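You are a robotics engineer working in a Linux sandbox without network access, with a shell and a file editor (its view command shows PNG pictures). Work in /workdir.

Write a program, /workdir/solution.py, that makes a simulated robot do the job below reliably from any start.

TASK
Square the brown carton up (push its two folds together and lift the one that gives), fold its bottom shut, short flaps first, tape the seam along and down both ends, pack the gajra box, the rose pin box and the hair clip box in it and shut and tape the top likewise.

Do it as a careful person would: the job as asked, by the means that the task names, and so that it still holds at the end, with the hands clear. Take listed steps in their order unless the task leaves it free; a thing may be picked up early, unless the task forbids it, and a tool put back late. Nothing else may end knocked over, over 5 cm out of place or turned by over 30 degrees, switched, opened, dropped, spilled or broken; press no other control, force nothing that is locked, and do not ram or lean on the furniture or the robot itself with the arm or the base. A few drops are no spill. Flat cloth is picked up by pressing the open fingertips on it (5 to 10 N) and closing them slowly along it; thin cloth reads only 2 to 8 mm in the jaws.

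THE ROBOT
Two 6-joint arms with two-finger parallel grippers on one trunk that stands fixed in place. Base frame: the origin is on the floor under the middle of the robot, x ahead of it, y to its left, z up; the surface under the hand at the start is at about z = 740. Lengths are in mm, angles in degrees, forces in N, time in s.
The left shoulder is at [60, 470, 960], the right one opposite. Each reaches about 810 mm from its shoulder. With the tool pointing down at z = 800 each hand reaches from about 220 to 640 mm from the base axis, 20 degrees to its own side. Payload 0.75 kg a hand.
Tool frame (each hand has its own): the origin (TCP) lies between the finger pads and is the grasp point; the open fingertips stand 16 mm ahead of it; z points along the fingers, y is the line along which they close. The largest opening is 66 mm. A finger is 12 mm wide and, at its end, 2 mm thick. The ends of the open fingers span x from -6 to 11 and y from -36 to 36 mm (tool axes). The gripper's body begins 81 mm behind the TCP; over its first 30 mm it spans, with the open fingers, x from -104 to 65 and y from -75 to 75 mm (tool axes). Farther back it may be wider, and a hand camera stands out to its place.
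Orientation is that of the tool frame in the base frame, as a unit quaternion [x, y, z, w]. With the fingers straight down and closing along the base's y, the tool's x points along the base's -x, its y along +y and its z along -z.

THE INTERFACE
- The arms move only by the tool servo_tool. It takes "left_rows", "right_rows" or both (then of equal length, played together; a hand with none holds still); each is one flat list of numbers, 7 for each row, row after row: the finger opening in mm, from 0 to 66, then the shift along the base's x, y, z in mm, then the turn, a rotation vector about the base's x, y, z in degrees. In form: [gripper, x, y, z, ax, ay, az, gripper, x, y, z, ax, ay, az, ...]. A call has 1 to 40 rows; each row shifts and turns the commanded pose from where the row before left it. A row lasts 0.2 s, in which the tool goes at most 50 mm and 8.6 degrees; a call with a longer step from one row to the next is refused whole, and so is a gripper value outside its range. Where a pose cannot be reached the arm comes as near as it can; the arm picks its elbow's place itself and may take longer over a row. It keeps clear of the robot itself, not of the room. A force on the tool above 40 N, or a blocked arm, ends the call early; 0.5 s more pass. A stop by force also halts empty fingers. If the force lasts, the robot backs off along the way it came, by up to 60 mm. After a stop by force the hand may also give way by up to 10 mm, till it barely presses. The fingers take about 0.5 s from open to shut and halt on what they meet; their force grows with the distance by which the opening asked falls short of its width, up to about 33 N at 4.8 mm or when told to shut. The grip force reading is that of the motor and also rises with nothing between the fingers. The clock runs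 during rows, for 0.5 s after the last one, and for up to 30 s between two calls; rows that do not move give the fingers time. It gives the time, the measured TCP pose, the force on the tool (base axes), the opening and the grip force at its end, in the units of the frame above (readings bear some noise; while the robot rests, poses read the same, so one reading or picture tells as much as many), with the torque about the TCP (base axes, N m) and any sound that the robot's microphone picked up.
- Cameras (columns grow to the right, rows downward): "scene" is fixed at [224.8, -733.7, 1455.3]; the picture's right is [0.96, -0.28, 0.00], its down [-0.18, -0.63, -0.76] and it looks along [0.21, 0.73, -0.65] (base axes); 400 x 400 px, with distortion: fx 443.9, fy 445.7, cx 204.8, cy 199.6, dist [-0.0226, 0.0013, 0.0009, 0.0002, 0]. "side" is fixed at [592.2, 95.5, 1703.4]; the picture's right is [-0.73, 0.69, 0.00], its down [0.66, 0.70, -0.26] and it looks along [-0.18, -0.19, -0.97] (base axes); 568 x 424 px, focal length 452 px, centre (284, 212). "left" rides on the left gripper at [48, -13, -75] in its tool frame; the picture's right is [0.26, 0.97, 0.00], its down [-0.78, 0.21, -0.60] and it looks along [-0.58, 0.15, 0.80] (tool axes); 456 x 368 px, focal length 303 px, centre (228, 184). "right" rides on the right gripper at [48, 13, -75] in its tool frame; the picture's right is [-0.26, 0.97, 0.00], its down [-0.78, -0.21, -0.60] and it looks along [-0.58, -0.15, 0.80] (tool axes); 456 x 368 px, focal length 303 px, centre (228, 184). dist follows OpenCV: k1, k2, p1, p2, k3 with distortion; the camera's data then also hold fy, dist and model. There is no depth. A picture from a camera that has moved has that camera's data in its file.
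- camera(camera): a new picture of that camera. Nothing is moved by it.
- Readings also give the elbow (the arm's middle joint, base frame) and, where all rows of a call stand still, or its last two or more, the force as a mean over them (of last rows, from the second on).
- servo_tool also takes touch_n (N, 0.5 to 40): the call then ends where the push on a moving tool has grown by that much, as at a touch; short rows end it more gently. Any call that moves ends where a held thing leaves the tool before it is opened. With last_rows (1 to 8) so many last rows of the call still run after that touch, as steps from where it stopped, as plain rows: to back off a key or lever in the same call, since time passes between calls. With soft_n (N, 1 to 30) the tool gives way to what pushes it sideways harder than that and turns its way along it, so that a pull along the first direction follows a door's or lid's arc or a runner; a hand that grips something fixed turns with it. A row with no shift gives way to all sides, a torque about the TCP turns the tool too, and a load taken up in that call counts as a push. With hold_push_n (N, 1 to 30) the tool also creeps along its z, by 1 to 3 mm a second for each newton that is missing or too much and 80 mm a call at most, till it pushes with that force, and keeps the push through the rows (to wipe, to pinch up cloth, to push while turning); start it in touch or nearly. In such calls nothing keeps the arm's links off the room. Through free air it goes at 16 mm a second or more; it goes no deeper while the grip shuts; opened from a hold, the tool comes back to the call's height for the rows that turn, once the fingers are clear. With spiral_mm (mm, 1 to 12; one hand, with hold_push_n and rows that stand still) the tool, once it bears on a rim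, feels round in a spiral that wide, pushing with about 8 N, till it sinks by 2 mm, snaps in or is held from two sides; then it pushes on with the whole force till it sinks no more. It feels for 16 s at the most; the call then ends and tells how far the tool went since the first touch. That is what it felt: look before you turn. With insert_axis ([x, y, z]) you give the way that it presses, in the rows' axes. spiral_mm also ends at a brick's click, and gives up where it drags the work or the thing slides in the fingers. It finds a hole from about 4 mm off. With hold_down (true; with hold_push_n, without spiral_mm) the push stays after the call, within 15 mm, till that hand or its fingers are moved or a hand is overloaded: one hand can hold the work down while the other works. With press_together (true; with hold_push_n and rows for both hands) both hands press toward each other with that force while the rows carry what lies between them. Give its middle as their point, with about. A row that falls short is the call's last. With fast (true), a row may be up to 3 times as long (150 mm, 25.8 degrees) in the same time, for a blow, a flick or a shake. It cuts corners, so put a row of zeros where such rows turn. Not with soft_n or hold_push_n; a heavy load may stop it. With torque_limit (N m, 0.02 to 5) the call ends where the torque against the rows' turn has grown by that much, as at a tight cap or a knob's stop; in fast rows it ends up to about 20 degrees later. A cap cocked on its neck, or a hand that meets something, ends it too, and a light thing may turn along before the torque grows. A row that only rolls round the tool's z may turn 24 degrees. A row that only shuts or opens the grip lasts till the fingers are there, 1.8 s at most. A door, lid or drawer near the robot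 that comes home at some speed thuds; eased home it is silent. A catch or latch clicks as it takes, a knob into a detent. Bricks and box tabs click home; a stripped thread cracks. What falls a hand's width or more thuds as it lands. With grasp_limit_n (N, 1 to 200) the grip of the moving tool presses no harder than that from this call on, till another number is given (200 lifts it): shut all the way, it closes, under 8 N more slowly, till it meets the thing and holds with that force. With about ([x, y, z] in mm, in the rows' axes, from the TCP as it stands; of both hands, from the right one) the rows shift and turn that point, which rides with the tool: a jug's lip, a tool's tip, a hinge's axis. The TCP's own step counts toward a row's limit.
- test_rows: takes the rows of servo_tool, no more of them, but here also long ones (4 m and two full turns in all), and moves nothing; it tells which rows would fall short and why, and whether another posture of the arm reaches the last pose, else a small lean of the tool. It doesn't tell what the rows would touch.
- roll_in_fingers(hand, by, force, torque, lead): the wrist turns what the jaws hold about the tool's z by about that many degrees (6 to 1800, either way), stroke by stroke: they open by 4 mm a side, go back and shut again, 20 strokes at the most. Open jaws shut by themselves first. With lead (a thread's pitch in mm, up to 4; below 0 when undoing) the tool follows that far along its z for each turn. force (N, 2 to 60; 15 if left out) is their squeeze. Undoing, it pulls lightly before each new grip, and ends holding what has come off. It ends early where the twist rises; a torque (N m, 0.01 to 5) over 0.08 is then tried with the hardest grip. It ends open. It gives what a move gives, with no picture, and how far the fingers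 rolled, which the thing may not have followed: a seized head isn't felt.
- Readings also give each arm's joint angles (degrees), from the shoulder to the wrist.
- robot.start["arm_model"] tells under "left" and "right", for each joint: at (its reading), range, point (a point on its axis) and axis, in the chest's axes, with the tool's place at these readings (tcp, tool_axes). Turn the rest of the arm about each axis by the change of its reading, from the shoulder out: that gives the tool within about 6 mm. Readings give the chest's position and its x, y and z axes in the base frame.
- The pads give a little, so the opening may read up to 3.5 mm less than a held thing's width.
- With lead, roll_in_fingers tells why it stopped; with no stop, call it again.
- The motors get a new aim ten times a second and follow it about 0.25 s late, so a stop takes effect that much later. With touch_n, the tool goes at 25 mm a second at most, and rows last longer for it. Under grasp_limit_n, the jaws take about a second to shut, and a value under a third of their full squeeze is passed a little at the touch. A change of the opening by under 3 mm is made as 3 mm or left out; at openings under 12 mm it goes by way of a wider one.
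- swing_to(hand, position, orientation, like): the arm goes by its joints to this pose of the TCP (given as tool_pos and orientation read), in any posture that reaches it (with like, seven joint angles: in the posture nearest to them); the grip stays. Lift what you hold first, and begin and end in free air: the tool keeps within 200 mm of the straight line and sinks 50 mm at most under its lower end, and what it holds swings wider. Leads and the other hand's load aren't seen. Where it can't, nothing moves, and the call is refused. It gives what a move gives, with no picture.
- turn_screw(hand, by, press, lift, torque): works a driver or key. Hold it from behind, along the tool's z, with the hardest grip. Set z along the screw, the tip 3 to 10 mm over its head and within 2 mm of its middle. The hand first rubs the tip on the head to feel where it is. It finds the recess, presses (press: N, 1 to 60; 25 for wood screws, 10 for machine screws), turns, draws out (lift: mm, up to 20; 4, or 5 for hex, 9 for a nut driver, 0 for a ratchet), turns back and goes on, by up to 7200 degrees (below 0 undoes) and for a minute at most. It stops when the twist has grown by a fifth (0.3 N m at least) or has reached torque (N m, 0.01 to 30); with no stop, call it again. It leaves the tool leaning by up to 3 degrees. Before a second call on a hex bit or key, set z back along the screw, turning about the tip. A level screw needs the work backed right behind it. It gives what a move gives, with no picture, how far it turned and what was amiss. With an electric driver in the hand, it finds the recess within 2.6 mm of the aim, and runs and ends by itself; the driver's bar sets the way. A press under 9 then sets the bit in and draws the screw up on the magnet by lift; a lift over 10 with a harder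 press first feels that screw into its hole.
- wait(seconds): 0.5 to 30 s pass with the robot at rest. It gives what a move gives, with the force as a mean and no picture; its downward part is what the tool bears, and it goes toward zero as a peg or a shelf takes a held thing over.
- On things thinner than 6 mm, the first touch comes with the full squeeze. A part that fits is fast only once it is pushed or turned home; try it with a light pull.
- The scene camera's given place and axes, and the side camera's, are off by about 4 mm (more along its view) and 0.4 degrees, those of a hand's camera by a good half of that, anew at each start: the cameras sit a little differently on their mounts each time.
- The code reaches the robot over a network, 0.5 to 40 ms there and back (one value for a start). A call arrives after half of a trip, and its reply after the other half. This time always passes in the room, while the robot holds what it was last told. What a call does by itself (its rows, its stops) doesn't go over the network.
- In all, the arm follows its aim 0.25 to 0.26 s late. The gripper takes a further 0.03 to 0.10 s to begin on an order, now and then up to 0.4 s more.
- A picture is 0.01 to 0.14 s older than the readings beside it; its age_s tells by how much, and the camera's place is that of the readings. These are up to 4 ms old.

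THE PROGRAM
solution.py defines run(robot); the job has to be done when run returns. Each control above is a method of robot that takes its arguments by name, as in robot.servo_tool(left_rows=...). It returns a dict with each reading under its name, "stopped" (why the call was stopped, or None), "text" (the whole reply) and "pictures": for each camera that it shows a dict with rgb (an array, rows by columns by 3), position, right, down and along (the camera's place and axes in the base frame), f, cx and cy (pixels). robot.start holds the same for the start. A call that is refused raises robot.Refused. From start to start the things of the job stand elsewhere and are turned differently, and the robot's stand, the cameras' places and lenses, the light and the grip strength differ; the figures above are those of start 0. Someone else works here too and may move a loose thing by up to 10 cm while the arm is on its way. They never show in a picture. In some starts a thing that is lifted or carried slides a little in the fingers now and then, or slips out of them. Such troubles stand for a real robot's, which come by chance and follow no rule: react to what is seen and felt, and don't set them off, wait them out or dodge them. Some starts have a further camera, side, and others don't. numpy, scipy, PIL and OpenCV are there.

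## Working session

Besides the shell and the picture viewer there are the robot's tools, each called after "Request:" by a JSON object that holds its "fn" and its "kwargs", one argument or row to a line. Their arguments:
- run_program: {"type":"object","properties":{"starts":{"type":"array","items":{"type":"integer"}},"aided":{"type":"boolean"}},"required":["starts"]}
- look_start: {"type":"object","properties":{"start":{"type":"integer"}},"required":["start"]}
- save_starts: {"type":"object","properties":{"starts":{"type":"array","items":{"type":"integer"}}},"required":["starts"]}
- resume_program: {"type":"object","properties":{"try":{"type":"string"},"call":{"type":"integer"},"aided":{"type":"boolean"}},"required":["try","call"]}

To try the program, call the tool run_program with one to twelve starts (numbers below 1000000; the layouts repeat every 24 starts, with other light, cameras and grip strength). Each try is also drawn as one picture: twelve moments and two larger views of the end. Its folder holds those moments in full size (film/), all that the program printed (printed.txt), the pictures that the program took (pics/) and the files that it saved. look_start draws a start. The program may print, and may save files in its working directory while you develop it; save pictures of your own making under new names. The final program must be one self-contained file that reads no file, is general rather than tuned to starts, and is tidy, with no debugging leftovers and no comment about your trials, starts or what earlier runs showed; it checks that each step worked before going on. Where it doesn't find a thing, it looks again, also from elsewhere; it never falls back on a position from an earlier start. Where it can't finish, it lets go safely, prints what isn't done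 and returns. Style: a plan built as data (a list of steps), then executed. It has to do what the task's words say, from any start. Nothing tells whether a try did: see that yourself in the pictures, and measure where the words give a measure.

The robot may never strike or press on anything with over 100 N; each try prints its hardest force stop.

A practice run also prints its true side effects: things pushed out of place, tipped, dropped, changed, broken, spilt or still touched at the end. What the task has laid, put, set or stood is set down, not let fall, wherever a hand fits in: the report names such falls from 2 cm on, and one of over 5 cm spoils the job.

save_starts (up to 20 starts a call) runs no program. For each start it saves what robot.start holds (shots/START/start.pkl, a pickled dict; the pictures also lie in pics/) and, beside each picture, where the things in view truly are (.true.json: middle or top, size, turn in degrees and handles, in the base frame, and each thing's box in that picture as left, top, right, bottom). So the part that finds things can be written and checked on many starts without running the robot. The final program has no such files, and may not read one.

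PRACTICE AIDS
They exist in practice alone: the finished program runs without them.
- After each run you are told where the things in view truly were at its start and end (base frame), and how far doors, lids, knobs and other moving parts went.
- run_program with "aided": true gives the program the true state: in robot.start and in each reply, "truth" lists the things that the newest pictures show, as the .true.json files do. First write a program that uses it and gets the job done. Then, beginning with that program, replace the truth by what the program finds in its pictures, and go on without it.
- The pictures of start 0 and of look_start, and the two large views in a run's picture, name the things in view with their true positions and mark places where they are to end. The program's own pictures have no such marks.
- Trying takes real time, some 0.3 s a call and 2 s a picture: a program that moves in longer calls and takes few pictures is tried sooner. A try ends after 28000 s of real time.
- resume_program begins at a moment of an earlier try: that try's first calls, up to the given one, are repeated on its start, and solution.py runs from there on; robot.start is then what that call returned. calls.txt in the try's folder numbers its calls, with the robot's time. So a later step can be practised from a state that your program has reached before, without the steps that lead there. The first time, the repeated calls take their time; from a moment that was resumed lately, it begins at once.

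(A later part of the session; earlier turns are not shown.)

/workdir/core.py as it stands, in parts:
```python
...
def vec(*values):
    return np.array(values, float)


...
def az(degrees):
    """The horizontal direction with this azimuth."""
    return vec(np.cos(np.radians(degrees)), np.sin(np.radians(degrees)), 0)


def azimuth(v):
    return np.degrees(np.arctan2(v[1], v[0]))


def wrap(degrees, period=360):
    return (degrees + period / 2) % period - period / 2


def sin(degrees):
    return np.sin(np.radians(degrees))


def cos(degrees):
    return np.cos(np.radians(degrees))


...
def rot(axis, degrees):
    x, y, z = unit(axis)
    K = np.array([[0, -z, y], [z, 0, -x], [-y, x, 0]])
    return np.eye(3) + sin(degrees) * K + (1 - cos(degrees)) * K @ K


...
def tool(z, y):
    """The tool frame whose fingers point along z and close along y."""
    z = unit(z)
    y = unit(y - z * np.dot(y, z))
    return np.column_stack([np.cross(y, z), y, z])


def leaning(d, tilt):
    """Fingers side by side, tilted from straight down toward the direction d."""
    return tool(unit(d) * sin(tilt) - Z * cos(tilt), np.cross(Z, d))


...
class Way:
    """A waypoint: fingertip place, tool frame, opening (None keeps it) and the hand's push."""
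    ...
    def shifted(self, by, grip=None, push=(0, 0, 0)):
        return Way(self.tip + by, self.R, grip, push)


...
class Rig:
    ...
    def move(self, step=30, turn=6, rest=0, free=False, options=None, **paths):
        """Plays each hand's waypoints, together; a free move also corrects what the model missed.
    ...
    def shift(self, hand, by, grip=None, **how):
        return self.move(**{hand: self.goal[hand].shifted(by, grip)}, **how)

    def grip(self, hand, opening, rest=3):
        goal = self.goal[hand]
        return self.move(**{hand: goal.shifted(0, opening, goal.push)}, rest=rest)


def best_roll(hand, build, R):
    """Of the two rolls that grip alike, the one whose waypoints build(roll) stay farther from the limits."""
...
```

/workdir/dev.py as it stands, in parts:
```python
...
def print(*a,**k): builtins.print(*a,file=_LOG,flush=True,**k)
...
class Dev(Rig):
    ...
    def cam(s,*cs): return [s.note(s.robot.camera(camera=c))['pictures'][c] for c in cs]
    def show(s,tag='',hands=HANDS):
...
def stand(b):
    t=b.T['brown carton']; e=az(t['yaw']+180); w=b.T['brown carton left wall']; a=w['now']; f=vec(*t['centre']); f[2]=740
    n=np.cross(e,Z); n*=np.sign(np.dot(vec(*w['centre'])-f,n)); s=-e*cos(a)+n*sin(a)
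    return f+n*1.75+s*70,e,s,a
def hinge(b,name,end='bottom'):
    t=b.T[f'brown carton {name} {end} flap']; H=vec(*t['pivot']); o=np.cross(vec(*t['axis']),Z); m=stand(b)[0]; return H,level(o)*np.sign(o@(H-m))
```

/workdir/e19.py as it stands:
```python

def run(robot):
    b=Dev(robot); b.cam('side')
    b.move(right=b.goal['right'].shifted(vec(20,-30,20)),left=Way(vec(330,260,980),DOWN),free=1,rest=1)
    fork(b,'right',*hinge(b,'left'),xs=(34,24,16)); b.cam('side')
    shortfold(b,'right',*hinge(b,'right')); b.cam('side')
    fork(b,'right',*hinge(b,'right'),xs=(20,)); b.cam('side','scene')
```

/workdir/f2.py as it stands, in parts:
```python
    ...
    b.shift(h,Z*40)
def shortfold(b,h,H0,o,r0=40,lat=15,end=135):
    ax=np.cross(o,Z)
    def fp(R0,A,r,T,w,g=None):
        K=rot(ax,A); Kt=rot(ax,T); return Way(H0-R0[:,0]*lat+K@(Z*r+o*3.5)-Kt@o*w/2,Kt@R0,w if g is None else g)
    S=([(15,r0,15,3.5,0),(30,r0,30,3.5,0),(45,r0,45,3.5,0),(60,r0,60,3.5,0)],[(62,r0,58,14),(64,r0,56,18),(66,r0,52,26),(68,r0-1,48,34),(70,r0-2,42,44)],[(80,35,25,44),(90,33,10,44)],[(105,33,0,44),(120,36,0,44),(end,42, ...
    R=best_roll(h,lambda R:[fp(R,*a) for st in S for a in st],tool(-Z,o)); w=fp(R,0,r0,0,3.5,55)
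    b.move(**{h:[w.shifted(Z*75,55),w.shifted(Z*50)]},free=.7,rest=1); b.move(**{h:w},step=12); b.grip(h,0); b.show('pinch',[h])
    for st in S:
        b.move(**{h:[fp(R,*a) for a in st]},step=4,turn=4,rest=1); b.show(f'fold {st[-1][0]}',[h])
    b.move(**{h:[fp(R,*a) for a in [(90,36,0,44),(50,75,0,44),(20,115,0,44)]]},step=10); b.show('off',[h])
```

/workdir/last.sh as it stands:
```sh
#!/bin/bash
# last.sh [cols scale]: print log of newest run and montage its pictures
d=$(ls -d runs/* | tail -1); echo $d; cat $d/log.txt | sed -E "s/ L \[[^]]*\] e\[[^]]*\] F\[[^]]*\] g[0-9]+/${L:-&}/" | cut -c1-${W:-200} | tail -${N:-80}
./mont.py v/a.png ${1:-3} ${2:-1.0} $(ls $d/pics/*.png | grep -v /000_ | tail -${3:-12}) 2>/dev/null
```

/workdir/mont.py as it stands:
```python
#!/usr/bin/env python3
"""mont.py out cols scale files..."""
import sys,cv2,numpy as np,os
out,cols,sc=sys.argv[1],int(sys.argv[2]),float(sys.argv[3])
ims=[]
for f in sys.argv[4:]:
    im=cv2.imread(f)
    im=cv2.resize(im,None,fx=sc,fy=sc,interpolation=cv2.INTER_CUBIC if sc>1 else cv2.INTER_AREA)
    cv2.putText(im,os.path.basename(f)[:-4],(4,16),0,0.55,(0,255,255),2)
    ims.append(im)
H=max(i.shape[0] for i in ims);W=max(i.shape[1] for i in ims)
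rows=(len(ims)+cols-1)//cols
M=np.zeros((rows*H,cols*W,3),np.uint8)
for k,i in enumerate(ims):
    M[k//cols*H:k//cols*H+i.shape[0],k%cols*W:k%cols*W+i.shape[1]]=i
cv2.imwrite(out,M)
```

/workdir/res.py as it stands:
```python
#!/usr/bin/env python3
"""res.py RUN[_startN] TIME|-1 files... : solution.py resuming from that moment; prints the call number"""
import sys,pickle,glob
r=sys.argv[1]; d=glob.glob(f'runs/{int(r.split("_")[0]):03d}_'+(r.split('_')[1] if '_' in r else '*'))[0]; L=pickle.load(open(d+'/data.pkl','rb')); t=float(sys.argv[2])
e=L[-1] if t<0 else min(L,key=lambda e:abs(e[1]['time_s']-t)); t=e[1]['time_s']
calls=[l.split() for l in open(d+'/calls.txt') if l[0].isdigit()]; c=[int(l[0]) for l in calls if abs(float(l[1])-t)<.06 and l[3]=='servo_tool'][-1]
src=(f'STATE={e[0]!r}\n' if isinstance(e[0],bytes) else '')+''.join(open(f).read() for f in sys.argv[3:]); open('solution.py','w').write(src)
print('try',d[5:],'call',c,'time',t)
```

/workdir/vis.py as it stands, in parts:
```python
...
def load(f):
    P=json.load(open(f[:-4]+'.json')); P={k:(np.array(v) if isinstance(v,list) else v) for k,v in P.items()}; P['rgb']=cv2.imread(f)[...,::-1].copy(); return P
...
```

Request:
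{"fn": "resume_program", "kwargs": {
  "try": "038_start12",
  "call": 75,
  "aided": true
}}

```text
start 12: the program ran to its end; ended at 307 s after 34 calls; force stops 0; side effects: none; picture: runs/040_start12/film.png
truly, at the start (base frame, mm): brown carton middle [443.0, -66.0, 742.0], turned -90.0 degrees; gajra box middle [363.0, 180.0, 758.0], turned 73.0 degrees; brown carton inside top [403.0, -66.0, 813.0], turned -90.0 degrees; rose pin box middle [469.0, 170.0, 755.0], turned 72.0 degrees; hair clip box middle [594.0, 182.0, 757.0], turned -57.0 degrees; brown carton back bottom flap middle [362.0, -206.0, 751.0], turned to 0.0 degrees (shut 90.0, open 0.0); brown carton front bottom flap middle [362.0, -66.0, 742.0], turned to 0.0 degrees (shut 90.0, open 0.0); brown carton left bottom flap middle [366.0, -36.0, 748.0], turned to 0.0 degrees (shut 90.0, open 0.0); brown carton back wall middle [443.0, -206.0, 751.0], turned to 178.0 degrees (shut 90.0, open 0.0); brown carton left wall middle [443.0, -36.0, 748.0], turned to 2.0 degrees (shut 90.0, open 0.0); brown carton back top flap middle [524.0, -206.0, 751.0], turned to 0.0 degrees (shut 90.0, open 0.0); brown carton front top flap middle [524.0, -66.0, 742.0], turned to 0.0 degrees (shut 90.0, open 0.0); brown carton left top flap middle [520.0, -36.0, 748.0], turned to 0.0 degrees (shut 90.0, open 0.0); red tape gun middle [462.0, -437.0, 769.0], turned 2.0 degrees
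truly, at the end (base frame, mm): brown carton middle [310.0, -166.0, 856.0], turned -30.0 degrees; gajra box middle [363.0, 180.0, 758.0], turned 73.0 degrees; brown carton inside top [345.0, -103.0, 896.0], turned -30.0 degrees; rose pin box middle [469.0, 170.0, 755.0], turned 72.0 degrees; hair clip box middle [594.0, 182.0, 757.0], turned -57.0 degrees; brown carton right bottom flap middle [424.0, -148.0, 930.0], turned to 25.5 degrees (shut 90.0, open 0.0); brown carton back bottom flap middle [387.0, -45.0, 938.0], turned to 0.3 degrees (shut 90.0, open 0.0); brown carton front bottom flap middle [309.0, -166.0, 938.0], turned to -1.4 degrees (shut 90.0, open 0.0); brown carton right wall middle [437.0, -156.0, 856.0], turned to 87.0 degrees (shut 90.0, open 0.0); brown carton back wall middle [387.0, -45.0, 856.0], turned to 93.0 degrees (shut 90.0, open 0.0); brown carton left bottom flap middle [290.0, -73.0, 905.0], turned to 78.4 degrees (shut 90.0, open 0.0); brown carton right top flap middle [437.0, -156.0, 779.0], turned to -0.3 degrees (shut 90.0, open 0.0); brown carton left wall middle [260.0, -54.0, 856.0], turned to 87.0 degrees (shut 90.0, open 0.0); brown carton back top flap middle [387.0, -45.0, 775.0], turned to 1.0 degrees (shut 90.0, open 0.0); brown carton front top flap middle [310.0, -166.0, 775.0], turned to 0.2 degrees (shut 90.0, open 0.0); brown carton left top flap middle [259.0, -54.0, 779.0], turned to -1.3 degrees (shut 90.0, open 0.0)
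truly, parts that move: brown carton back bottom flap turns from 90 (shut) to 0 (open) degrees: 0 at the start, 0 to 0.3 on the way, 0.3 at the end; brown carton front bottom flap turns from 90 (shut) to 0 (open) degrees: 0 at the start, -3 to 0.2 on the way, -1.4 at the end; brown carton left bottom flap turns from 90 (shut) to 0 (open) degrees: 0 at the start, -5 to 140.1 on the way, 78.4 at the end; brown carton back wall turns from 90 (shut) to 0 (open) degrees: 178 at the start, 91.5 to 178 on the way, 93 at the end; brown carton left wall turns from 90 (shut) to 0 (open) degrees: 2 at the start, 2 to 88.6 on the way, 87 at the end; brown carton back top flap turns from 90 (shut) to 0 (open) degrees: 0 at the start, 0 to 4.4 on the way, 1 at the end; brown carton front top flap turns from 90 (shut) to 0 (open) degrees: 0 at the start, -2.8 to 1.5 on the way, 0.2 at the end; brown carton left top flap turns from 90 (shut) to 0 (open) degrees: 0 at the start, -1.4 to 0 on the way, -1.3 at the end
```

```bash
cd /workdir; ./last.sh 3 0.8 4
```

```text
runs/040_start12
[255] forked: R[303 -59 873] e[0 3 5] F[0 0 4] g52 LB=124 LW=87 root[323, -182, 856] -36/90
[256] squeezed 34: R[302 -59 872] e[-4 6 4] F[-1 1 4] g36 LB=130 LW=87 root[322, -181, 856] -35/90
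[260] out: R[302 -61 953] e[-1 1 0] F[0 0 -1] g52 LB=70 LW=87 root[320, -178, 856] -34/90
   STOPPED stopped in row 3 (right hand): the held thing left the tool; the commanded pose is now the measured one
[264] squeezed 24: R[298 -58 871] e[0 0 0] F[-1 -1 3] g27 LB=140 LW=86 root[325, -181, 856] -33/90
[267] out: R[303 -57 961] e[0 5 8] F[0 0 -2] g52 LB=76 LW=87 root[321, -175, 856] -34/90
[272] squeezed 16: R[303 -55 881] e[4 4 13] F[-1 -2 4] g20 LB=138 LW=87 root[330, -183, 856] -34/90
[275] out: R[305 -58 962] e[2 4 9] F[0 -1 -2] g52 LB=78 LW=87 root[327, -180, 856] -34/90
[282] pinch: R[466 -170 941] e[1 -1 3] F[2 2 1] g2 LB=78 LW=87 root[334, -186, 856] -33/90
[286] fold 60: R[434 -146 925] e[-3 1 5] F[-1 1 2] g3 LB=86 LW=87 RB=56 root[337, -182, 864] -31/90
[288] fold 70: R[424 -139 906] e[1 -1 7] F[0 0 0] g45 LB=81 LW=87 RB=35 root[321, -171, 856] -31/90
[291] fold 90: R[422 -136 904] e[2 -1 6] F[1 0 0] g45 LB=81 LW=87 RB=27 root[315, -167, 856] -31/90
[294] fold 135: R[432 -136 897] e[11 -1 26] F[0 -2 19] g45 BT=4 FT=-3 LB=81 LW=87 RB=26 root[318, -164, 861] -31/90
[297] off: R[417 -134 1013] e[0 -1 6] F[-3 -2 -2] g44 LB=81 LW=87 RB=26 root[308, -163, 856] -31/90
[301] forked: R[436 -135 875] e[2 1 7] F[-1 0 5] g52 LB=81 LW=87 RB=29 root[310, -164, 858] -31/90
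[303] squeezed 20: R[438 -137 874] e[1 1 6] F[-2 -2 5] g25 LB=78 LW=87 RB=31 root[313, -166, 860] -30/90
[306] out: R[437 -138 954] e[2 -1 1] F[1 1 -1] g52 LB=78 LW=87 RB=26 root[310, -166, 856] -30/90
```

View /workdir/v/a.png

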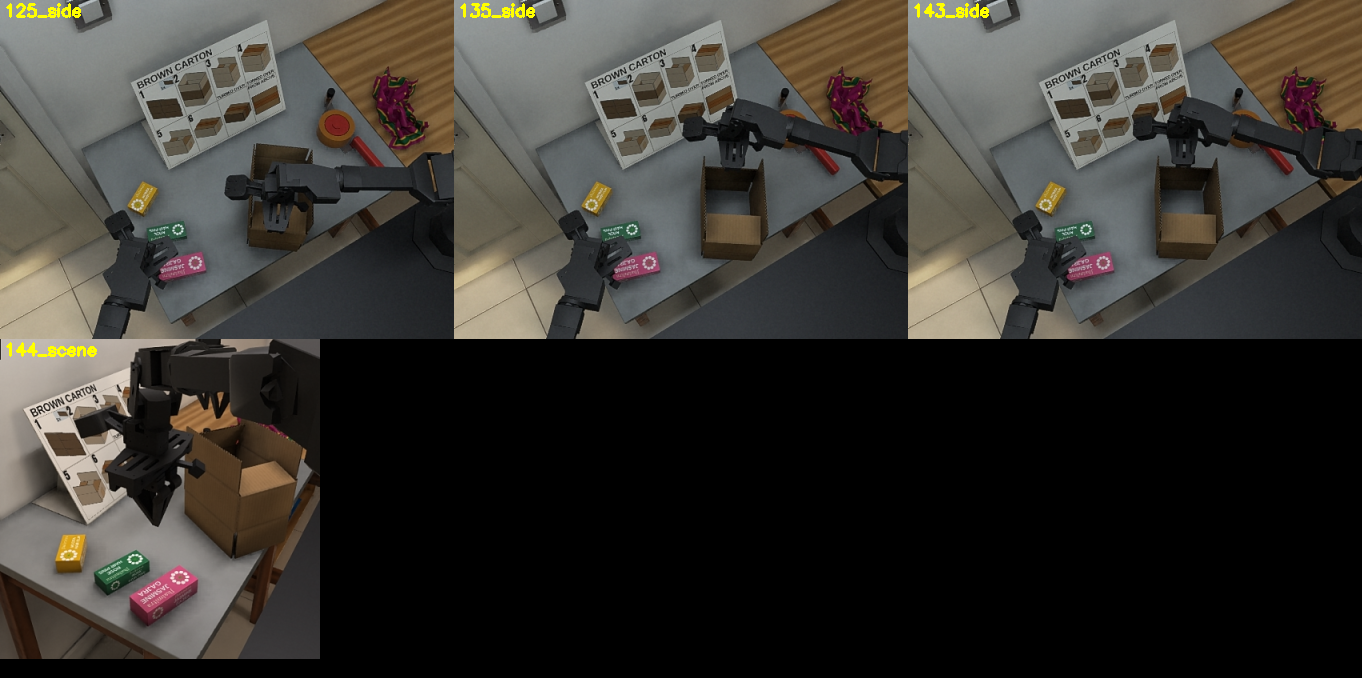

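```bash
cd /workdir
python3 - <<'E'
s=open('f2.py').read()
s=s[:s.index('def shortfold')]+'''def shortfold(b,h,H0,o,r0=42,lat=22,top=70,dz=5):
    ax=np.cross(o,Z)
    def fp(R0,A,r,T,w,g=None):
        K=rot(ax,A); Kt=rot(ax,T); f=min(A/30,1); return Way(H0-R0[:,0]*lat+K@(Z*r+o*3.5)-Kt@o*w/2-Z*dz*f,Kt@R0,w if g is None else g,-Z*4*f)
    S=([(A,r0,A,3.5,0) for A in (15,30,45,55)],[(top,r0,top,3.5,0)],[(top+2,r0,top-2,14),(top+5,r0,top-5,18),(top+8,r0,top-12,26)],[(top+11,r0-1,top-20,34),(top+14,r0-2,top-28,46)],[(90,37,25,46),(100,35,10,46)],[(110,35,0,46),(120,38,0,46),(130,44,0,46)])
    R=best_roll(h,lambda R:[fp(R,*a) for st in S for a in st],tool(-Z,o)); w=fp(R,0,r0,0,3.5,55)
    b.move(**{h:[w.shifted(Z*75,55),w.shifted(Z*50)]},free=.7,rest=1); b.move(**{h:w},step=12); b.grip(h,0); b.show('pinch',[h])
    for st in S:
        b.move(**{h:[fp(R,*a) for a in st]},step=4,turn=4,rest=1); b.show(f'fold {st[-1][0]}',[h])
        if st is S[1]: b.cam('side','scene')
    b.move(**{h:[fp(R,*a).shifted(0,46) for a in [(90,36,0,46),(50,75,0,46),(20,115,0,46)]]},step=10); b.show('off',[h])
'''
open('f2.py','w').write(s)
open('e19.py','w').write('''
def run(robot):
    b=Dev(robot); b.cam('side')
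    shortfold(b,'right',*hinge(b,'right')); b.cam('side')
''')
E
./res.py 40 276 core.py dev.py f2.py e19.py; ./dry.py 40 276
```

```text
try 040_start12 call 91 time 276.2
dry ok 14 calls
```

Request:
{"fn": "resume_program", "kwargs": {
  "try": "040_start12",
  "call": 91,
  "aided": true
}}

```text
start 12: the program ran to its end; ended at 299 s after 14 calls; force stops 0; side effects: none; picture: runs/041_start12/film.png
truly, at the start (base frame, mm): brown carton middle [443.0, -66.0, 742.0], turned -90.0 degrees; gajra box middle [363.0, 180.0, 758.0], turned 73.0 degrees; brown carton inside top [403.0, -66.0, 813.0], turned -90.0 degrees; rose pin box middle [469.0, 170.0, 755.0], turned 72.0 degrees; hair clip box middle [594.0, 182.0, 757.0], turned -57.0 degrees; brown carton back bottom flap middle [362.0, -206.0, 751.0], turned to 0.0 degrees (shut 90.0, open 0.0); brown carton front bottom flap middle [362.0, -66.0, 742.0], turned to 0.0 degrees (shut 90.0, open 0.0); brown carton left bottom flap middle [366.0, -36.0, 748.0], turned to 0.0 degrees (shut 90.0, open 0.0); brown carton back wall middle [443.0, -206.0, 751.0], turned to 178.0 degrees (shut 90.0, open 0.0); brown carton left wall middle [443.0, -36.0, 748.0], turned to 2.0 degrees (shut 90.0, open 0.0); brown carton back top flap middle [524.0, -206.0, 751.0], turned to 0.0 degrees (shut 90.0, open 0.0); brown carton front top flap middle [524.0, -66.0, 742.0], turned to 0.0 degrees (shut 90.0, open 0.0); brown carton left top flap middle [520.0, -36.0, 748.0], turned to 0.0 degrees (shut 90.0, open 0.0); red tape gun middle [462.0, -437.0, 769.0], turned 2.0 degrees
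truly, at the end (base frame, mm): brown carton middle [335.0, -185.0, 856.0], turned -34.0 degrees; gajra box middle [363.0, 180.0, 758.0], turned 73.0 degrees; brown carton inside top [376.0, -125.0, 896.0], turned -34.0 degrees; rose pin box middle [469.0, 170.0, 755.0], turned 72.0 degrees; hair clip box middle [594.0, 182.0, 757.0], turned -57.0 degrees; brown carton back bottom flap middle [422.0, -69.0, 938.0], turned to -1.4 degrees (shut 90.0, open 0.0); brown carton right bottom flap middle [436.0, -165.0, 912.0], turned to 67.6 degrees (shut 90.0, open 0.0); brown carton front bottom flap middle [335.0, -186.0, 938.0], turned to -1.4 degrees (shut 90.0, open 0.0); brown carton left bottom flap middle [322.0, -91.0, 905.0], turned to 78.4 degrees (shut 90.0, open 0.0); brown carton back wall middle [421.0, -70.0, 856.0], turned to 92.8 degrees (shut 90.0, open 0.0); brown carton right wall middle [463.0, -184.0, 856.0], turned to 87.2 degrees (shut 90.0, open 0.0); brown carton left wall middle [294.0, -70.0, 856.0], turned to 87.2 degrees (shut 90.0, open 0.0); brown carton right top flap middle [463.0, -185.0, 779.0], turned to -0.4 degrees (shut 90.0, open 0.0); brown carton back top flap middle [421.0, -70.0, 775.0], turned to 1.1 degrees (shut 90.0, open 0.0); brown carton front top flap middle [336.0, -184.0, 775.0], turned to 1.1 degrees (shut 90.0, open 0.0); brown carton left top flap middle [294.0, -69.0, 779.0], turned to -1.3 degrees (shut 90.0, open 0.0)
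truly, parts that move: brown carton back bottom flap turns from 90 (shut) to 0 (open) degrees: 0 at the start, -2.6 to 0.9 on the way, -1.4 at the end; brown carton front bottom flap turns from 90 (shut) to 0 (open) degrees: 0 at the start, -1.5 to 0 on the way, -1.4 at the end; brown carton left bottom flap turns from 90 (shut) to 0 (open) degrees: 0 at the start, 0 to 140.1 on the way, 78.4 at the end; brown carton back wall turns from 90 (shut) to 0 (open) degrees: 178 at the start, 92.2 to 178 on the way, 92.8 at the end; brown carton left wall turns from 90 (shut) to 0 (open) degrees: 2 at the start, 2 to 87.8 on the way, 87.2 at the end; brown carton back top flap turns from 90 (shut) to 0 (open) degrees: 0 at the start, 0 to 7 on the way, 1.1 at the end; brown carton front top flap turns from 90 (shut) to 0 (open) degrees: 0 at the start, -0.2 to 1.5 on the way, 1.1 at the end; brown carton left top flap turns from 90 (shut) to 0 (open) degrees: 0 at the start, -1.3 to 0 on the way, -1.3 at the end
```

```bash
cd /workdir; ./last.sh 3 1 3
```

```text
runs/041_start12
[282] pinch: R[470 -165 940] e[1 -1 0] F[3 3 0] g2 LB=78 LW=88 root[334, -186, 856] -34/90
[286] fold 55: R[437 -142 917] e[-5 0 -2] F[0 1 2] g2 LB=81 LW=88 RB=55 root[332, -181, 859] -31/90
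[287] fold 70: R[422 -118 940] e[-15 22 31] F[-8 0 28] g4 BT=3 LB=89 LW=88 RB=54 root[328, -166, 873] -27/91
[289] fold 78: R[438 -140 912] e[8 -6 18] F[4 0 11] g27 BB=-3 BT=7 LB=91 LW=87 RB=48 root[333, -174, 857] -33/90
[290] fold 84: R[421 -131 890] e[-2 -2 5] F[0 1 4] g46 BT=6 LB=91 LW=87 RB=69 root[330, -176, 856] -34/90
[293] fold 100: R[419 -123 893] e[-3 4 7] F[-1 1 3] g46 BT=4 LB=78 LW=87 RB=92 root[332, -179, 858] -34/90
[295] fold 130: R[419 -126 872] e[-2 1 4] F[1 1 4] g46 LB=78 LW=87 RB=132 root[330, -181, 856] -33/90
[299] off: R[420 -126 1011] e[-1 0 7] F[-3 -4 -2] g46 LB=78 LW=87 RB=68 root[335, -185, 856] -34/90
```

View /workdir/v/a.png

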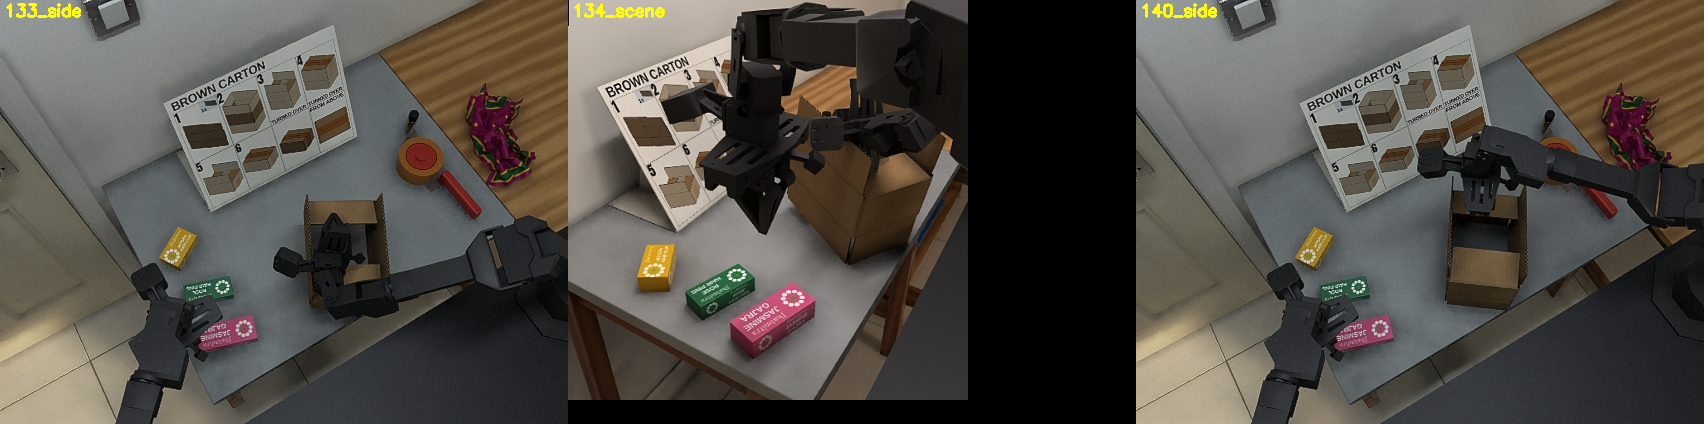

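```bash
cd /workdir; cat gun.py; cat scan.py; cat e6.py; cat start0/pics/000_side.json | head -5; python3 -c "
import json
for t in json.load(open('shots/12/pics/000_side.true.json')):
    if 'gun' in t['name'] or 'inside' in t['name'] or 'gajra' in t['name']: print(t)
" 2>&1 | cut -c1-900
```

```text
GRIPX=-62
def gunG(t,phi):
    """gun axes for travel direction t, handle leaning forward by phi"""
    gx=-Z*np.cos(np.radians(phi))-t*np.sin(np.radians(phi)); gz=np.cross(Z,t)
    return np.column_stack([gx,np.cross(gz,gx),gz])
GOFF=V(GRIPX-141.5,32.5,-10)
def gunpose(roller,t,phi,F=None):
    G=gunG(t,phi); return roller+G@GOFF,G@DOWN
def rollerof(b):
    p,R=b.pose('right'); return p-R@DOWN@GOFF
def takegun(b):
    T=b.T['red tape gun']; G=rot(Z,T['yaw']); p=V(*T['centre'])+G@V(GRIPX,-18,0); R=G@DOWN
    b.go('right',V(p[0],p[1],900),R,66); b.go('right',V(p[0],p[1],810),R,55,still=2)
    b.by('right',(p-b.pose('right')[0])*[1,1,0],still=2)
    b.cam('right')
    b.by('right',[0,0,-70],touch_n=6,step=4); b.show('down')
    b.by('right',[0,0,5]); b.grip('right',0,6); b.show('gripped'); print(b.last['right_grip_width'],b.last['right_finger_force'])
    b.cam('right')
    b.by('right',[0,0,100],step=10,still=3); b.show('lifted'); print(b.T['red tape gun'])
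    b.cam('right')
def truegun(b):
    """gun axes and roller from truth (centre, handle, tilt) and the tool's y"""
    T=b.T['red tape gun']; c=V(*T['centre']); d=c-V(*T['handles'][0]); R=b.pose('right')[1]
    G0=R@DOWN; y=np.radians(T['yaw'])
    from scipy.optimize import least_squares
    def f(w):
        G=rmat(w)@G0
        return np.r_[G@V(93.7,17.8,0)-d,(np.degrees(np.arccos(G[2,2]))-T['tilt'])*1.5,0.3*np.dot(w,G0[:,0])]
    G=rmat(least_squares(f,V(0,0,0)).x)@G0
    return c+G@V(141.5,-50.5,0),G
class Held:
    def __init__(s,b):
        s.b=b; s.update()
    def update(s):
        r,G=truegun(s.b); p,R=s.b.pose('right'); s.off=G.T@(p-r); s.rel=G.T@R
    def pose(s,roller,t,phi,F=(0,0,0)):
        G=gunG(t,phi); return lean('right',roller+G@s.off,G@s.rel,F)
    def show(s,tag):
        r,G=truegun(s.b); p,R=s.b.pose('right')
        print(f"[{s.b.last['time_s']:.0f}] {tag} roller {r.round()} gx {(G[:,0]*100).round()} gz {(G[:,2]*100).round()} slip {rvec((G.T@R@s.rel.T).T).round()} F {s.b.force('right').round()} g {s.b.last['right_grip_width']}")
exec(open('lib0.py').read()); exec(open('gun.py').read()); del print
rel=rmat([8.3,-31.5,1.]).copy(); rel=rmat([0,-31,0])@DOWN; off=V(-205,35,-5)
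for top in (905,835):
 for c in (V(340,-10,0),V(380,-10,0),V(380,-50,0)):
  for beta in (-20,0,20,35,50,65):
    t=-az(beta); qs=[]
    for s,z,phi in [(-135,-55,-10),(-118,-55,-5),(-118,10,-5),(-100,14,10),(0,14,30),(100,14,45),(118,0,48),(118,-60,48),(118,-60,30),(150,-30,30)]:
        G=gunG(t,phi); q=ik('right',c+t*s+Z*(top+z)+G@off,G@rel); qs.append(q if q is not None else np.full(6,np.nan))
    qs=np.array(qs); print(top,c[:2],beta,'none',np.isnan(qs[:,0]).sum(),np.nanmin(qs,0).round().astype(int),np.nanmax(qs,0).round().astype(int))
def run(robot):
    b=Bot(robot); b.cam('side'); t=-X
    H=Held(b); H.show('start')
    b.go('left',V(400,200,950),DOWN)
    for y,phi,F in [(-36,30,10)]:
        b.go('right',*H.pose(V(445,y,800),t,phi),still=3); b.cam('side'); H.show('above'); H.update()
        b.go('right',*H.pose(V(445,y,775),t,phi),still=1)
        b.go('right',*H.pose(V(445,y,762),t,phi,-Z*F),still=8,step=4); H.show(f'press {F}')
        for x in (420,390,350):
            b.go('right',*H.pose(V(x,y,762),t,phi,-Z*F),still=2,step=5); H.show(f'draw')
        b.cam('side')
        b.go('right',*H.pose(V(340,y,820),t,phi),still=3,step=5); H.show(f'lift'); b.carton()
    b.cam('side','scene')
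{"position": [592.2, 95.5, 1703.4], "right": [-0.7286, 0.685, 0.0], "down": [0.6615, 0.7037, -0.2593], "along": [-0.1776, -0.1889, -0.9658], "f": 452.2, "cx": 284.0, "cy": 212.0, "age_s": 0.084}Traceback (most recent call last):
  File "<string>", line 4, in <module>
    if 'gun' in t['name'] or 'inside' in t['name'] or 'gajra' in t['name']: print(t)
                ~^^^^^^^^
TypeError: string indices must be integers, not 'str'
```

```bash
cd /workdir; ls runs/011*/pics runs/011*/film runs/012*/pics | head -60; ls v
```

```text
runs/011_start12/film:
00_0s.png
01_5s.png
02_5s.png
03_12s.png
04_12s.png
05_18s.png
06_18s.png
07_24s.png
08_24s.png
09_24s.png
10_24s.png
11_24s.png

runs/011_start12/pics:
000_left.json
000_left.png
000_right.json
000_right.png
000_scene.json
000_scene.png
000_side.json
000_side.png
006_right.json
006_right.png
011_right.json
011_right.png
014_right.json
014_right.png
018_scene.json
018_scene.png
019_side.json
019_side.png
020_right.json
020_right.png

runs/012_start12/pics:
019_side.json
019_side.png
024_side.json
024_side.png
035_side.json
035_side.png
036_scene.json
036_scene.png
041_side.json
041_side.png
042_scene.json
042_scene.png
043_left.json
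043_left.png
a.png
b.png
lay.png
s0_left.png
s0_right.png
s0_scene.png
s0_side.png
scene0.png
scene1.png
side0.png
side1.png
```

```bash
cd /workdir; ./mont.py v/a.png 3 1.0 runs/011_start12/pics/006_right.png runs/011_start12/pics/018_scene.png runs/011_start12/pics/020_right.png runs/012_start12/pics/036_scene.png runs/012_start12/pics/043_left.png runs/012_start12/pics/035_side.png; cat runs/012*/log.txt | cut -c1-170 | head -20; python3 -c "
import json
d=json.load(open('shots/12/pics/000_side.true.json')); print(type(d), list(d)[:5])
for t in d[list(d)[0]] if isinstance(d[list(d)[0]],list) else []:
    if 'gun' in t['name'] or 'inside' in t['name'] or 'gajra' in t['name']: print(t)
" 2>&1 | cut -c1-700
```

```text
[24] start roller [ 470. -130.  848.] gx [ 37.  48. -79.] gz [ 35. -86. -37.] slip [0. 0. 0.] F [ 0. -0. -3.] g 19.7
[-209.4   42.4   -5.4] [  8.3 -31.5   1. ]
[31] above roller [ 500. -212.  794.] gx [ 50.  -5. -86.] gz [  -2. -100.    4.] slip [ 0. -3.  1.] F [ 3.  1. -5.] g 18.6
[32] above roller [ 498. -195.  774.] gx [ 50.   1. -87.] gz [   3. -100.    1.] slip [-1.  0. -1.] F [ 0.  0. -2.] g 18.6
[34] press 0 roller [ 502. -194.  765.] gx [ 51.   1. -86.] gz [   1. -100.   -1.] slip [0. 1. 0.] F [ 0.  1. -2.] g 18.6
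    LW=2  root [445.0, -69.0, 742.0] yaw -90.0 tilt 0
[36] press 3 roller [ 501. -196.  764.] gx [ 51.   1. -86.] gz [   3. -100.    1.] slip [-1.  0. -0.] F [-1.  1.  1.] g 18.6
    LW=2  root [445.0, -69.0, 742.0] yaw -90.0 tilt 0
[37] press 6 roller [ 501. -196.  764.] gx [ 51.   1. -86.] gz [   3. -100.    1.] slip [-1.  0. -0.] F [0. 0. 3.] g 18.6
    LW=2  root [445.0, -69.0, 742.0] yaw -90.0 tilt 0
[39] draw roller [ 495. -201.  763.] gx [ 56.   1. -83.] gz [   3. -100.    1.] slip [-1.  1.  3.] F [3. 1. 1.] g 18.3
    LW=2  root [445.0, -69.0, 742.0] yaw -90.0 tilt 0
[42] draw roller [ 466. -200.  765.] gx [ 56.   1. -83.] gz [   3. -100.    1.] slip [-1.  1.  4.] F [3. 0. 2.] g 18.3
    LW=2  root [445.0, -69.0, 742.0] yaw -90.0 tilt 0
[44] draw roller [ 434. -200.  764.] gx [ 56.   1. -83.] gz [   3. -100.    1.] slip [-1.  1.  4.] F [ 3.  1. -1.] g 18.3
    LW=2  root [445.0, -69.0, 742.0] yaw -90.0 tilt 0
[46] draw roller [ 404. -202.  764.] gx [ 56.   0. -83.] gz [   2. -100.    1.] slip [-0.  1.  4.] F [ 2.  1. -2.] g 18.3
    LW=2  root [445.0, -69.0, 742.0] yaw -90.0 tilt 0
[48] draw roller [ 372. -203.  764.] gx [ 55.   0. -83.] gz [   2. -100.    1.] slip [-0.  1.  3.] F [ 3.  1. -3.] g 18.3
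    LW=2  root [445.0, -69.0, 742.0] yaw -90.0 tilt 0
<class 'dict'> ['time_s', 'things']
```

View /workdir/v/a.png

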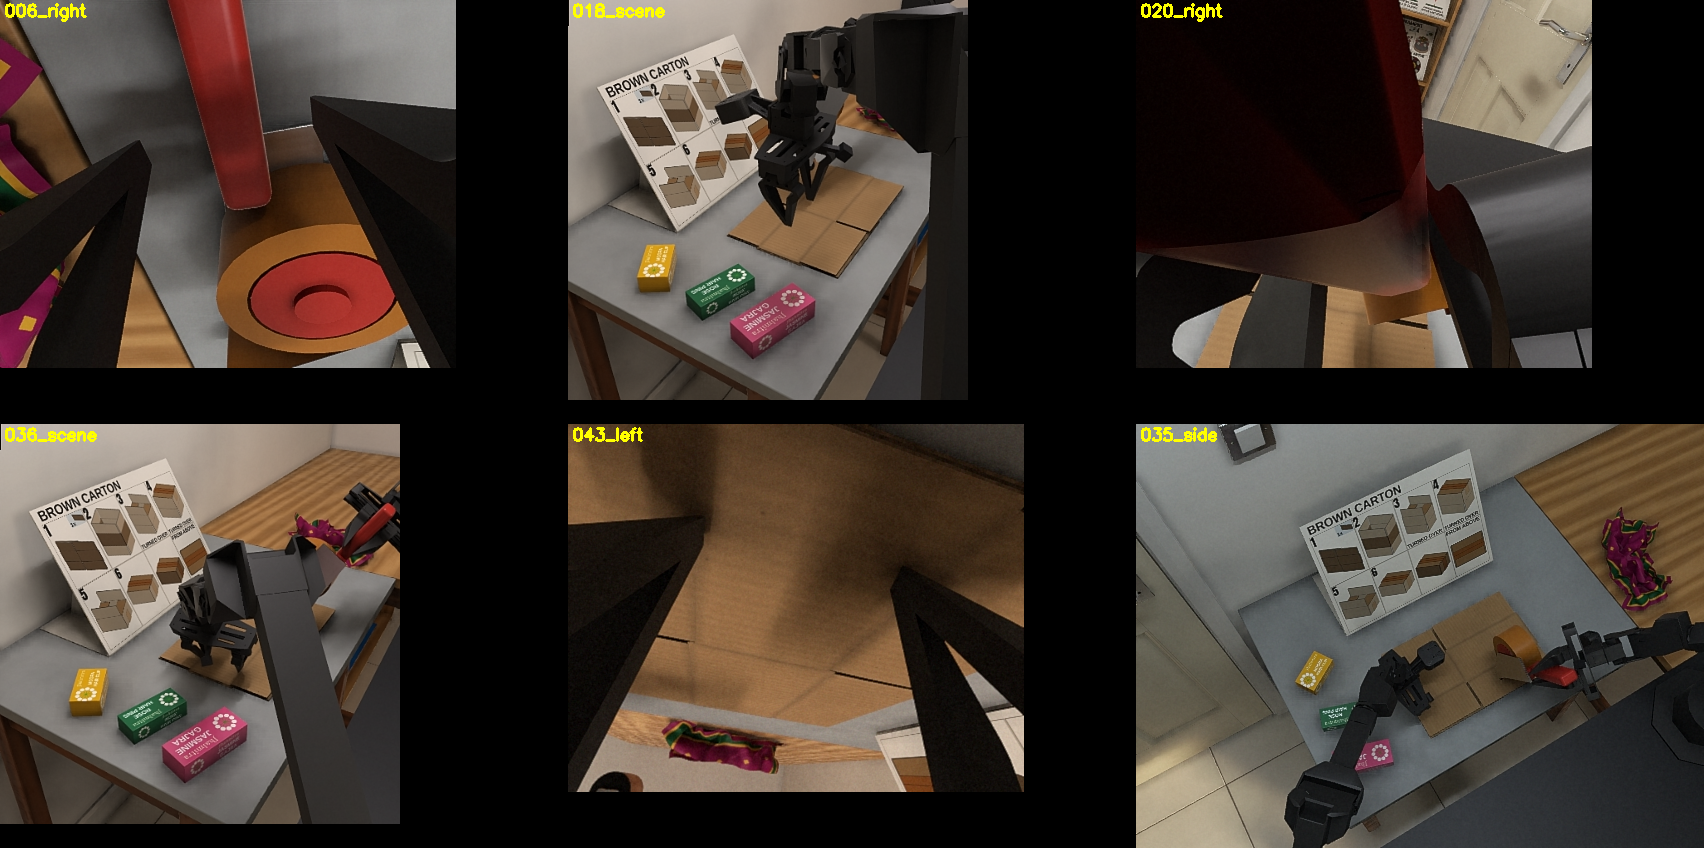

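```bash
cd /workdir; sed -i 's/top=70,dz=5/top=56,dz=5/; s/for A in (15,30,45,55)\]/for A in (15,30,45)]/' f2.py; cat >> f2.py <<'E'
def pushflap(b,h,H,o,tilt,grip=30,r=50,end=93,F=5,stages=((0,),(15,30),(45,60),(75,))):
    R=leaning(-o,tilt)
    def fp(A,F=0,off=0):
        n=o*cos(A)+Z*sin(A); return Way(H+r*(Z*cos(A)-o*sin(A))+(7+off)*n,R,grip,-n*F)
    b.move(**{h:[fp(0,0,50).shifted(Z*50,grip),fp(0,0,25)]},free=.7,rest=1)
    for AA in (*stages,(end,)):
        b.move(**{h:[fp(A,F) for A in AA]},step=6,rest=2); b.show(f'push {AA[-1]}')
E
cat > e20.py <<'E'
def run(robot):
    b=Dev(robot); b.cam('side')
    H,o=hinge(b,'front'); m0=H+o*-70; m1=vec(350,-30,902); o1=az(-125); turn=wrap(azimuth(o1)-azimuth(o))
    R=best_roll('right',lambda R:[Way(H,R)],tool(-Z,o)); w=Way(H+o*1.75-Z*12,R,40)
    b.move(right=[b.goal['right'].shifted(Z*20),w.shifted(Z*130,40),w.shifted(Z*95,40)],free=.7,rest=1); b.move(right=w,step=12); b.grip('right',0); b.show('holder')
    w1=Way(m1+o1*71.75-Z*12,rot(Z,turn)@R,0)
    b.move(right=[w.shifted(Z*15),w1.shifted(Z*15),w1],step=15,rest=1); b.show('carried'); b.cam('side')
    t=az(145)
    H,o=hinge(b,'back'); pushflap(b,'left',H+t*35,o,45); b.cam('side')
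    b.grip('right',40); b.shift('right',Z*110,step=15); b.show('let go')
    H,o=hinge(b,'front'); pushflap(b,'right',H-t*35,o,28); b.cam('side')
    b.move(right=[b.goal['right'].shifted(Z*50+o*40),b.goal['right'].shifted(Z*90+o*140)],step=15)
    b.shift('left',Z*70,step=15,rest=2); b.show('both off'); b.cam('side')
    m=stand(b)[0]; R=leaning(-t,25); p=m+t*20; p[2]=906
    b.move(left=Way(p+Z*75,R,66),free=.7,rest=1)
    for dz,F in((30,4),(12,8),(0,12),(0,18)):
        b.move(left=Way(p+Z*dz,R,66,-Z*F),step=6,rest=2); b.show(f'straddle {dz}')
    b.cam('side','scene')
E
./res.py 41 -1 core.py dev.py f2.py e20.py; ./dry.py 41
```

```text
try 041_start12 call 104 time 299.0
   margin left [ 424.   -3. 1002.] [ 38.  52.  28.  45.  95. -80.] -1
   margin left [364. -92. 976.] [ 48.  59.  18.  43.  89. -71.] -5
   margin left [ 362. -116.  981.] [ 67.  55.  18. -13.  86.  30.] -11
   margin left [ 362. -116.  936.] [ 67.  59.  18. -13.  82.  31.] -4
call 27 left [ 358. -120.  939.] [ 67.  60.  18. -12.  82.  32.]
   margin left [ 362. -116.  918.] [ 67.  56.  27. -13.  75.  33.] -1
call 28 left [ 356. -119.  924.] [ 67.  61.  18. -12.  81.  32.]
call 29 left [ 354. -117.  901.] [ 67.  63.  18. -12.  80.  32.]
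call 30 left [ 350. -114.  874.] [ 67.  66.  18. -11.  81.  32.]
dry ok 32 calls
```

Request:
{"fn": "resume_program", "kwargs": {
  "try": "041_start12",
  "call": 104,
  "aided": true
}}

```text
start 12: the program ran to its end; ended at 357 s after 32 calls; force stops 0; side effects: carton left bottom is still touched; carton back bottom is still touched; picture: runs/042_start12/film.png
truly, at the start (base frame, mm): brown carton middle [443.0, -66.0, 742.0], turned -90.0 degrees; gajra box middle [363.0, 180.0, 758.0], turned 73.0 degrees; brown carton inside top [403.0, -66.0, 813.0], turned -90.0 degrees; rose pin box middle [469.0, 170.0, 755.0], turned 72.0 degrees; hair clip box middle [594.0, 182.0, 757.0], turned -57.0 degrees; brown carton back bottom flap middle [362.0, -206.0, 751.0], turned to 0.0 degrees (shut 90.0, open 0.0); brown carton front bottom flap middle [362.0, -66.0, 742.0], turned to 0.0 degrees (shut 90.0, open 0.0); brown carton left bottom flap middle [366.0, -36.0, 748.0], turned to 0.0 degrees (shut 90.0, open 0.0); brown carton back wall middle [443.0, -206.0, 751.0], turned to 178.0 degrees (shut 90.0, open 0.0); brown carton left wall middle [443.0, -36.0, 748.0], turned to 2.0 degrees (shut 90.0, open 0.0); brown carton back top flap middle [524.0, -206.0, 751.0], turned to 0.0 degrees (shut 90.0, open 0.0); brown carton front top flap middle [524.0, -66.0, 742.0], turned to 0.0 degrees (shut 90.0, open 0.0); brown carton left top flap middle [520.0, -36.0, 748.0], turned to 0.0 degrees (shut 90.0, open 0.0); red tape gun middle [462.0, -437.0, 769.0], turned 2.0 degrees
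truly, at the end (base frame, mm): brown carton middle [261.0, -196.0, 856.0], turned -31.0 degrees; gajra box middle [363.0, 180.0, 758.0], turned 73.0 degrees; brown carton inside top [298.0, -135.0, 896.0], turned -31.0 degrees; rose pin box middle [469.0, 170.0, 755.0], turned 72.0 degrees; hair clip box middle [594.0, 182.0, 757.0], turned -57.0 degrees; brown carton left bottom flap middle [243.0, -104.0, 895.0], turned to 94.6 degrees (shut 90.0, open 0.0); brown carton back bottom flap middle [340.0, -77.0, 938.0], turned to 0.7 degrees (shut 90.0, open 0.0); brown carton left wall middle [214.0, -84.0, 856.0], turned to 87.3 degrees (shut 90.0, open 0.0); brown carton front bottom flap middle [261.0, -196.0, 938.0], turned to 0.4 degrees (shut 90.0, open 0.0); brown carton back wall middle [341.0, -77.0, 856.0], turned to 92.7 degrees (shut 90.0, open 0.0); brown carton right bottom flap middle [360.0, -171.0, 912.0], turned to 67.2 degrees (shut 90.0, open 0.0); brown carton left top flap middle [214.0, -84.0, 779.0], turned to 0.3 degrees (shut 90.0, open 0.0); brown carton back top flap middle [341.0, -77.0, 775.0], turned to -0.0 degrees (shut 90.0, open 0.0); brown carton front top flap middle [261.0, -196.0, 775.0], turned to 1.3 degrees (shut 90.0, open 0.0); brown carton right top flap middle [388.0, -190.0, 779.0], turned to -0.4 degrees (shut 90.0, open 0.0); red tape gun middle [462.0, -437.0, 769.0], turned 2.0 degrees
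truly, parts that move: brown carton back bottom flap turns from 90 (shut) to 0 (open) degrees: 0 at the start, -2.6 to 9.9 on the way, 0.7 at the end; brown carton front bottom flap turns from 90 (shut) to 0 (open) degrees: 0 at the start, -1.4 to 0.4 on the way, 0.4 at the end; brown carton left bottom flap turns from 90 (shut) to 0 (open) degrees: 0 at the start, 0 to 94.6 on the way, 94.6 at the end; brown carton back wall turns from 90 (shut) to 0 (open) degrees: 178 at the start, 89.2 to 178 on the way, 92.7 at the end; brown carton left wall turns from 90 (shut) to 0 (open) degrees: 2 at the start, 2 to 90.8 on the way, 87.3 at the end; brown carton back top flap turns from 90 (shut) to 0 (open) degrees: 0 at the start, -1 to 7 on the way, -0 at the end; brown carton front top flap turns from 90 (shut) to 0 (open) degrees: 0 at the start, 0 to 4.9 on the way, 1.3 at the end; brown carton left top flap turns from 90 (shut) to 0 (open) degrees: 0 at the start, -1.3 to 0.3 on the way, 0.3 at the end
```

```bash
cd /workdir; ./last.sh 3 0.8 6
```

```text
runs/042_start12
[307] holder: L[332 261 981] e[2 1 1] F[0 0 0] g0 R[332 -186 890] e[-2 1 0] F[1 0 2] g3 LB=78 LW=87 RB=68 root[334, -188, 856] -33/90
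[310] carried: L[332 261 981] e[2 1 1] F[-1 0 -1] g0 R[306 -89 893] e[-3 0 3] F[1 0 1] g2 LB=78 LW=87 RB=68 root[308, -92, 859] -33/91
[317] push 0: L[360 46 952] e[-8 -5 -1] F[1 5 1] g30 R[304 -91 892] e[-4 -2 2] F[-1 -3 1] g2 BB=6 LB=78 LW=89 RB=68 root[307, -93, 857] -32/90
[319] push 30: L[363 38 948] e[9 9 -2] F[2 9 2] g30 R[304 -93 891] e[-5 -4 1] F[-3 -6 2] g3 BB=10 LB=78 LW=91 RB=68 root[306, -94, 857] -32/90
[321] push 60: L[369 37 925] e[27 25 -9] F[7 11 3] g30 R[303 -94 890] e[-6 -5 0] F[-4 -8 5] g3 BB=10 LB=78 LW=91 RB=68 root[305, -96, 857] -32/90
[323] push 75: L[372 37 912] e[33 31 -11] F[8 11 2] g30 R[303 -95 890] e[-6 -7 0] F[-4 -9 6] g3 BB=6 LB=78 LW=91 RB=68 root[305, -97, 856] -32/90
[324] push 93: L[373 36 905] e[36 33 -2] F[5 16 13] g30 R[302 -96 890] e[-6 -7 0] F[-6 -11 7] g3 LB=78 LW=91 RB=68 root[305, -98, 856] -31/90
[328] let go: L[339 12 894] e[ 2 9 -13] F[0 0 1] g30 R[307 -90 999] e[-2 -1 -1] F[0 1 -2] g40 LB=78 LW=88 RB=67 root[281, -138, 900] -28/110
[334] push 0: L[339 12 894] e[ 2 9 -13] F[0 0 1] g30 R[315 -145 996] e[1 5 3] F[-1 -2 0] g30 LB=78 LW=88 RB=67 root[264, -184, 856] -32/90
[336] push 30: L[339 12 894] e[ 2 9 -13] F[0 1 1] g30 R[328 -124 990] e[1 3 0] F[-1 -2 -1] g30 LB=78 LW=88 RB=67 root[264, -184, 856] -32/90
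[339] push 60: L[339 12 894] e[ 2 9 -13] F[0 0 1] g30 R[337 -110 969] e[0 -1 -5] F[-2 -2 -1] g30 LB=78 LW=88 RB=67 root[264, -184, 856] -32/90
[340] push 75: L[339 12 894] e[ 2 9 -13] F[0 0 0] g30 R[340 -105 957] e[0 -2 -6] F[-1 -2 0] g30 LB=78 LW=88 RB=67 root[264, -184, 856] -32/90
[342] push 93: L[339 12 894] e[ 2 9 -13] F[0 0 0] g30 R[340 -103 939] e[-1 -3 -9] F[0 0 1] g30 LB=78 LW=88 RB=67 root[264, -184, 856] -32/90
[347] both off: L[339 4 978] e[2 1 1] F[0 0 -1] g30 R[276 -223 1037] e[1 0 0] F[1 2 1] g30 LB=78 LW=88 RB=67 root[264, -184, 856] -32/90
[353] straddle 30: L[284 -110 924] e[-4 3 -12] F[1 -5 0] g66 R[276 -223 1037] e[1 0 0] F[1 2 1] g30 LB=78 LW=87 RB=67 root[261, -196, 856] -31/90
[354] straddle 12: L[283 -109 902] e[-5 5 -16] F[0 -1 2] g66 R[276 -223 1037] e[1 0 0] F[1 2 1] g30 LB=94 LW=87 RB=67 root[261, -196, 856] -31/90
[356] straddle 0: L[283 -110 901] e[-5 3 -5] F[-2 1 17] g66 R[276 -223 1037] e[1 0 0] F[2 2 1] g30 LB=94 LW=87 RB=67 root[261, -196, 856] -31/90
[357] straddle 0: L[282 -110 900] e[-6 3 -6] F[-2 1 25] g66 R[276 -223 1037] e[1 0 0] F[1 2 1] g30 LB=95 LW=87 RB=67 root[261, -196, 856] -31/90
```

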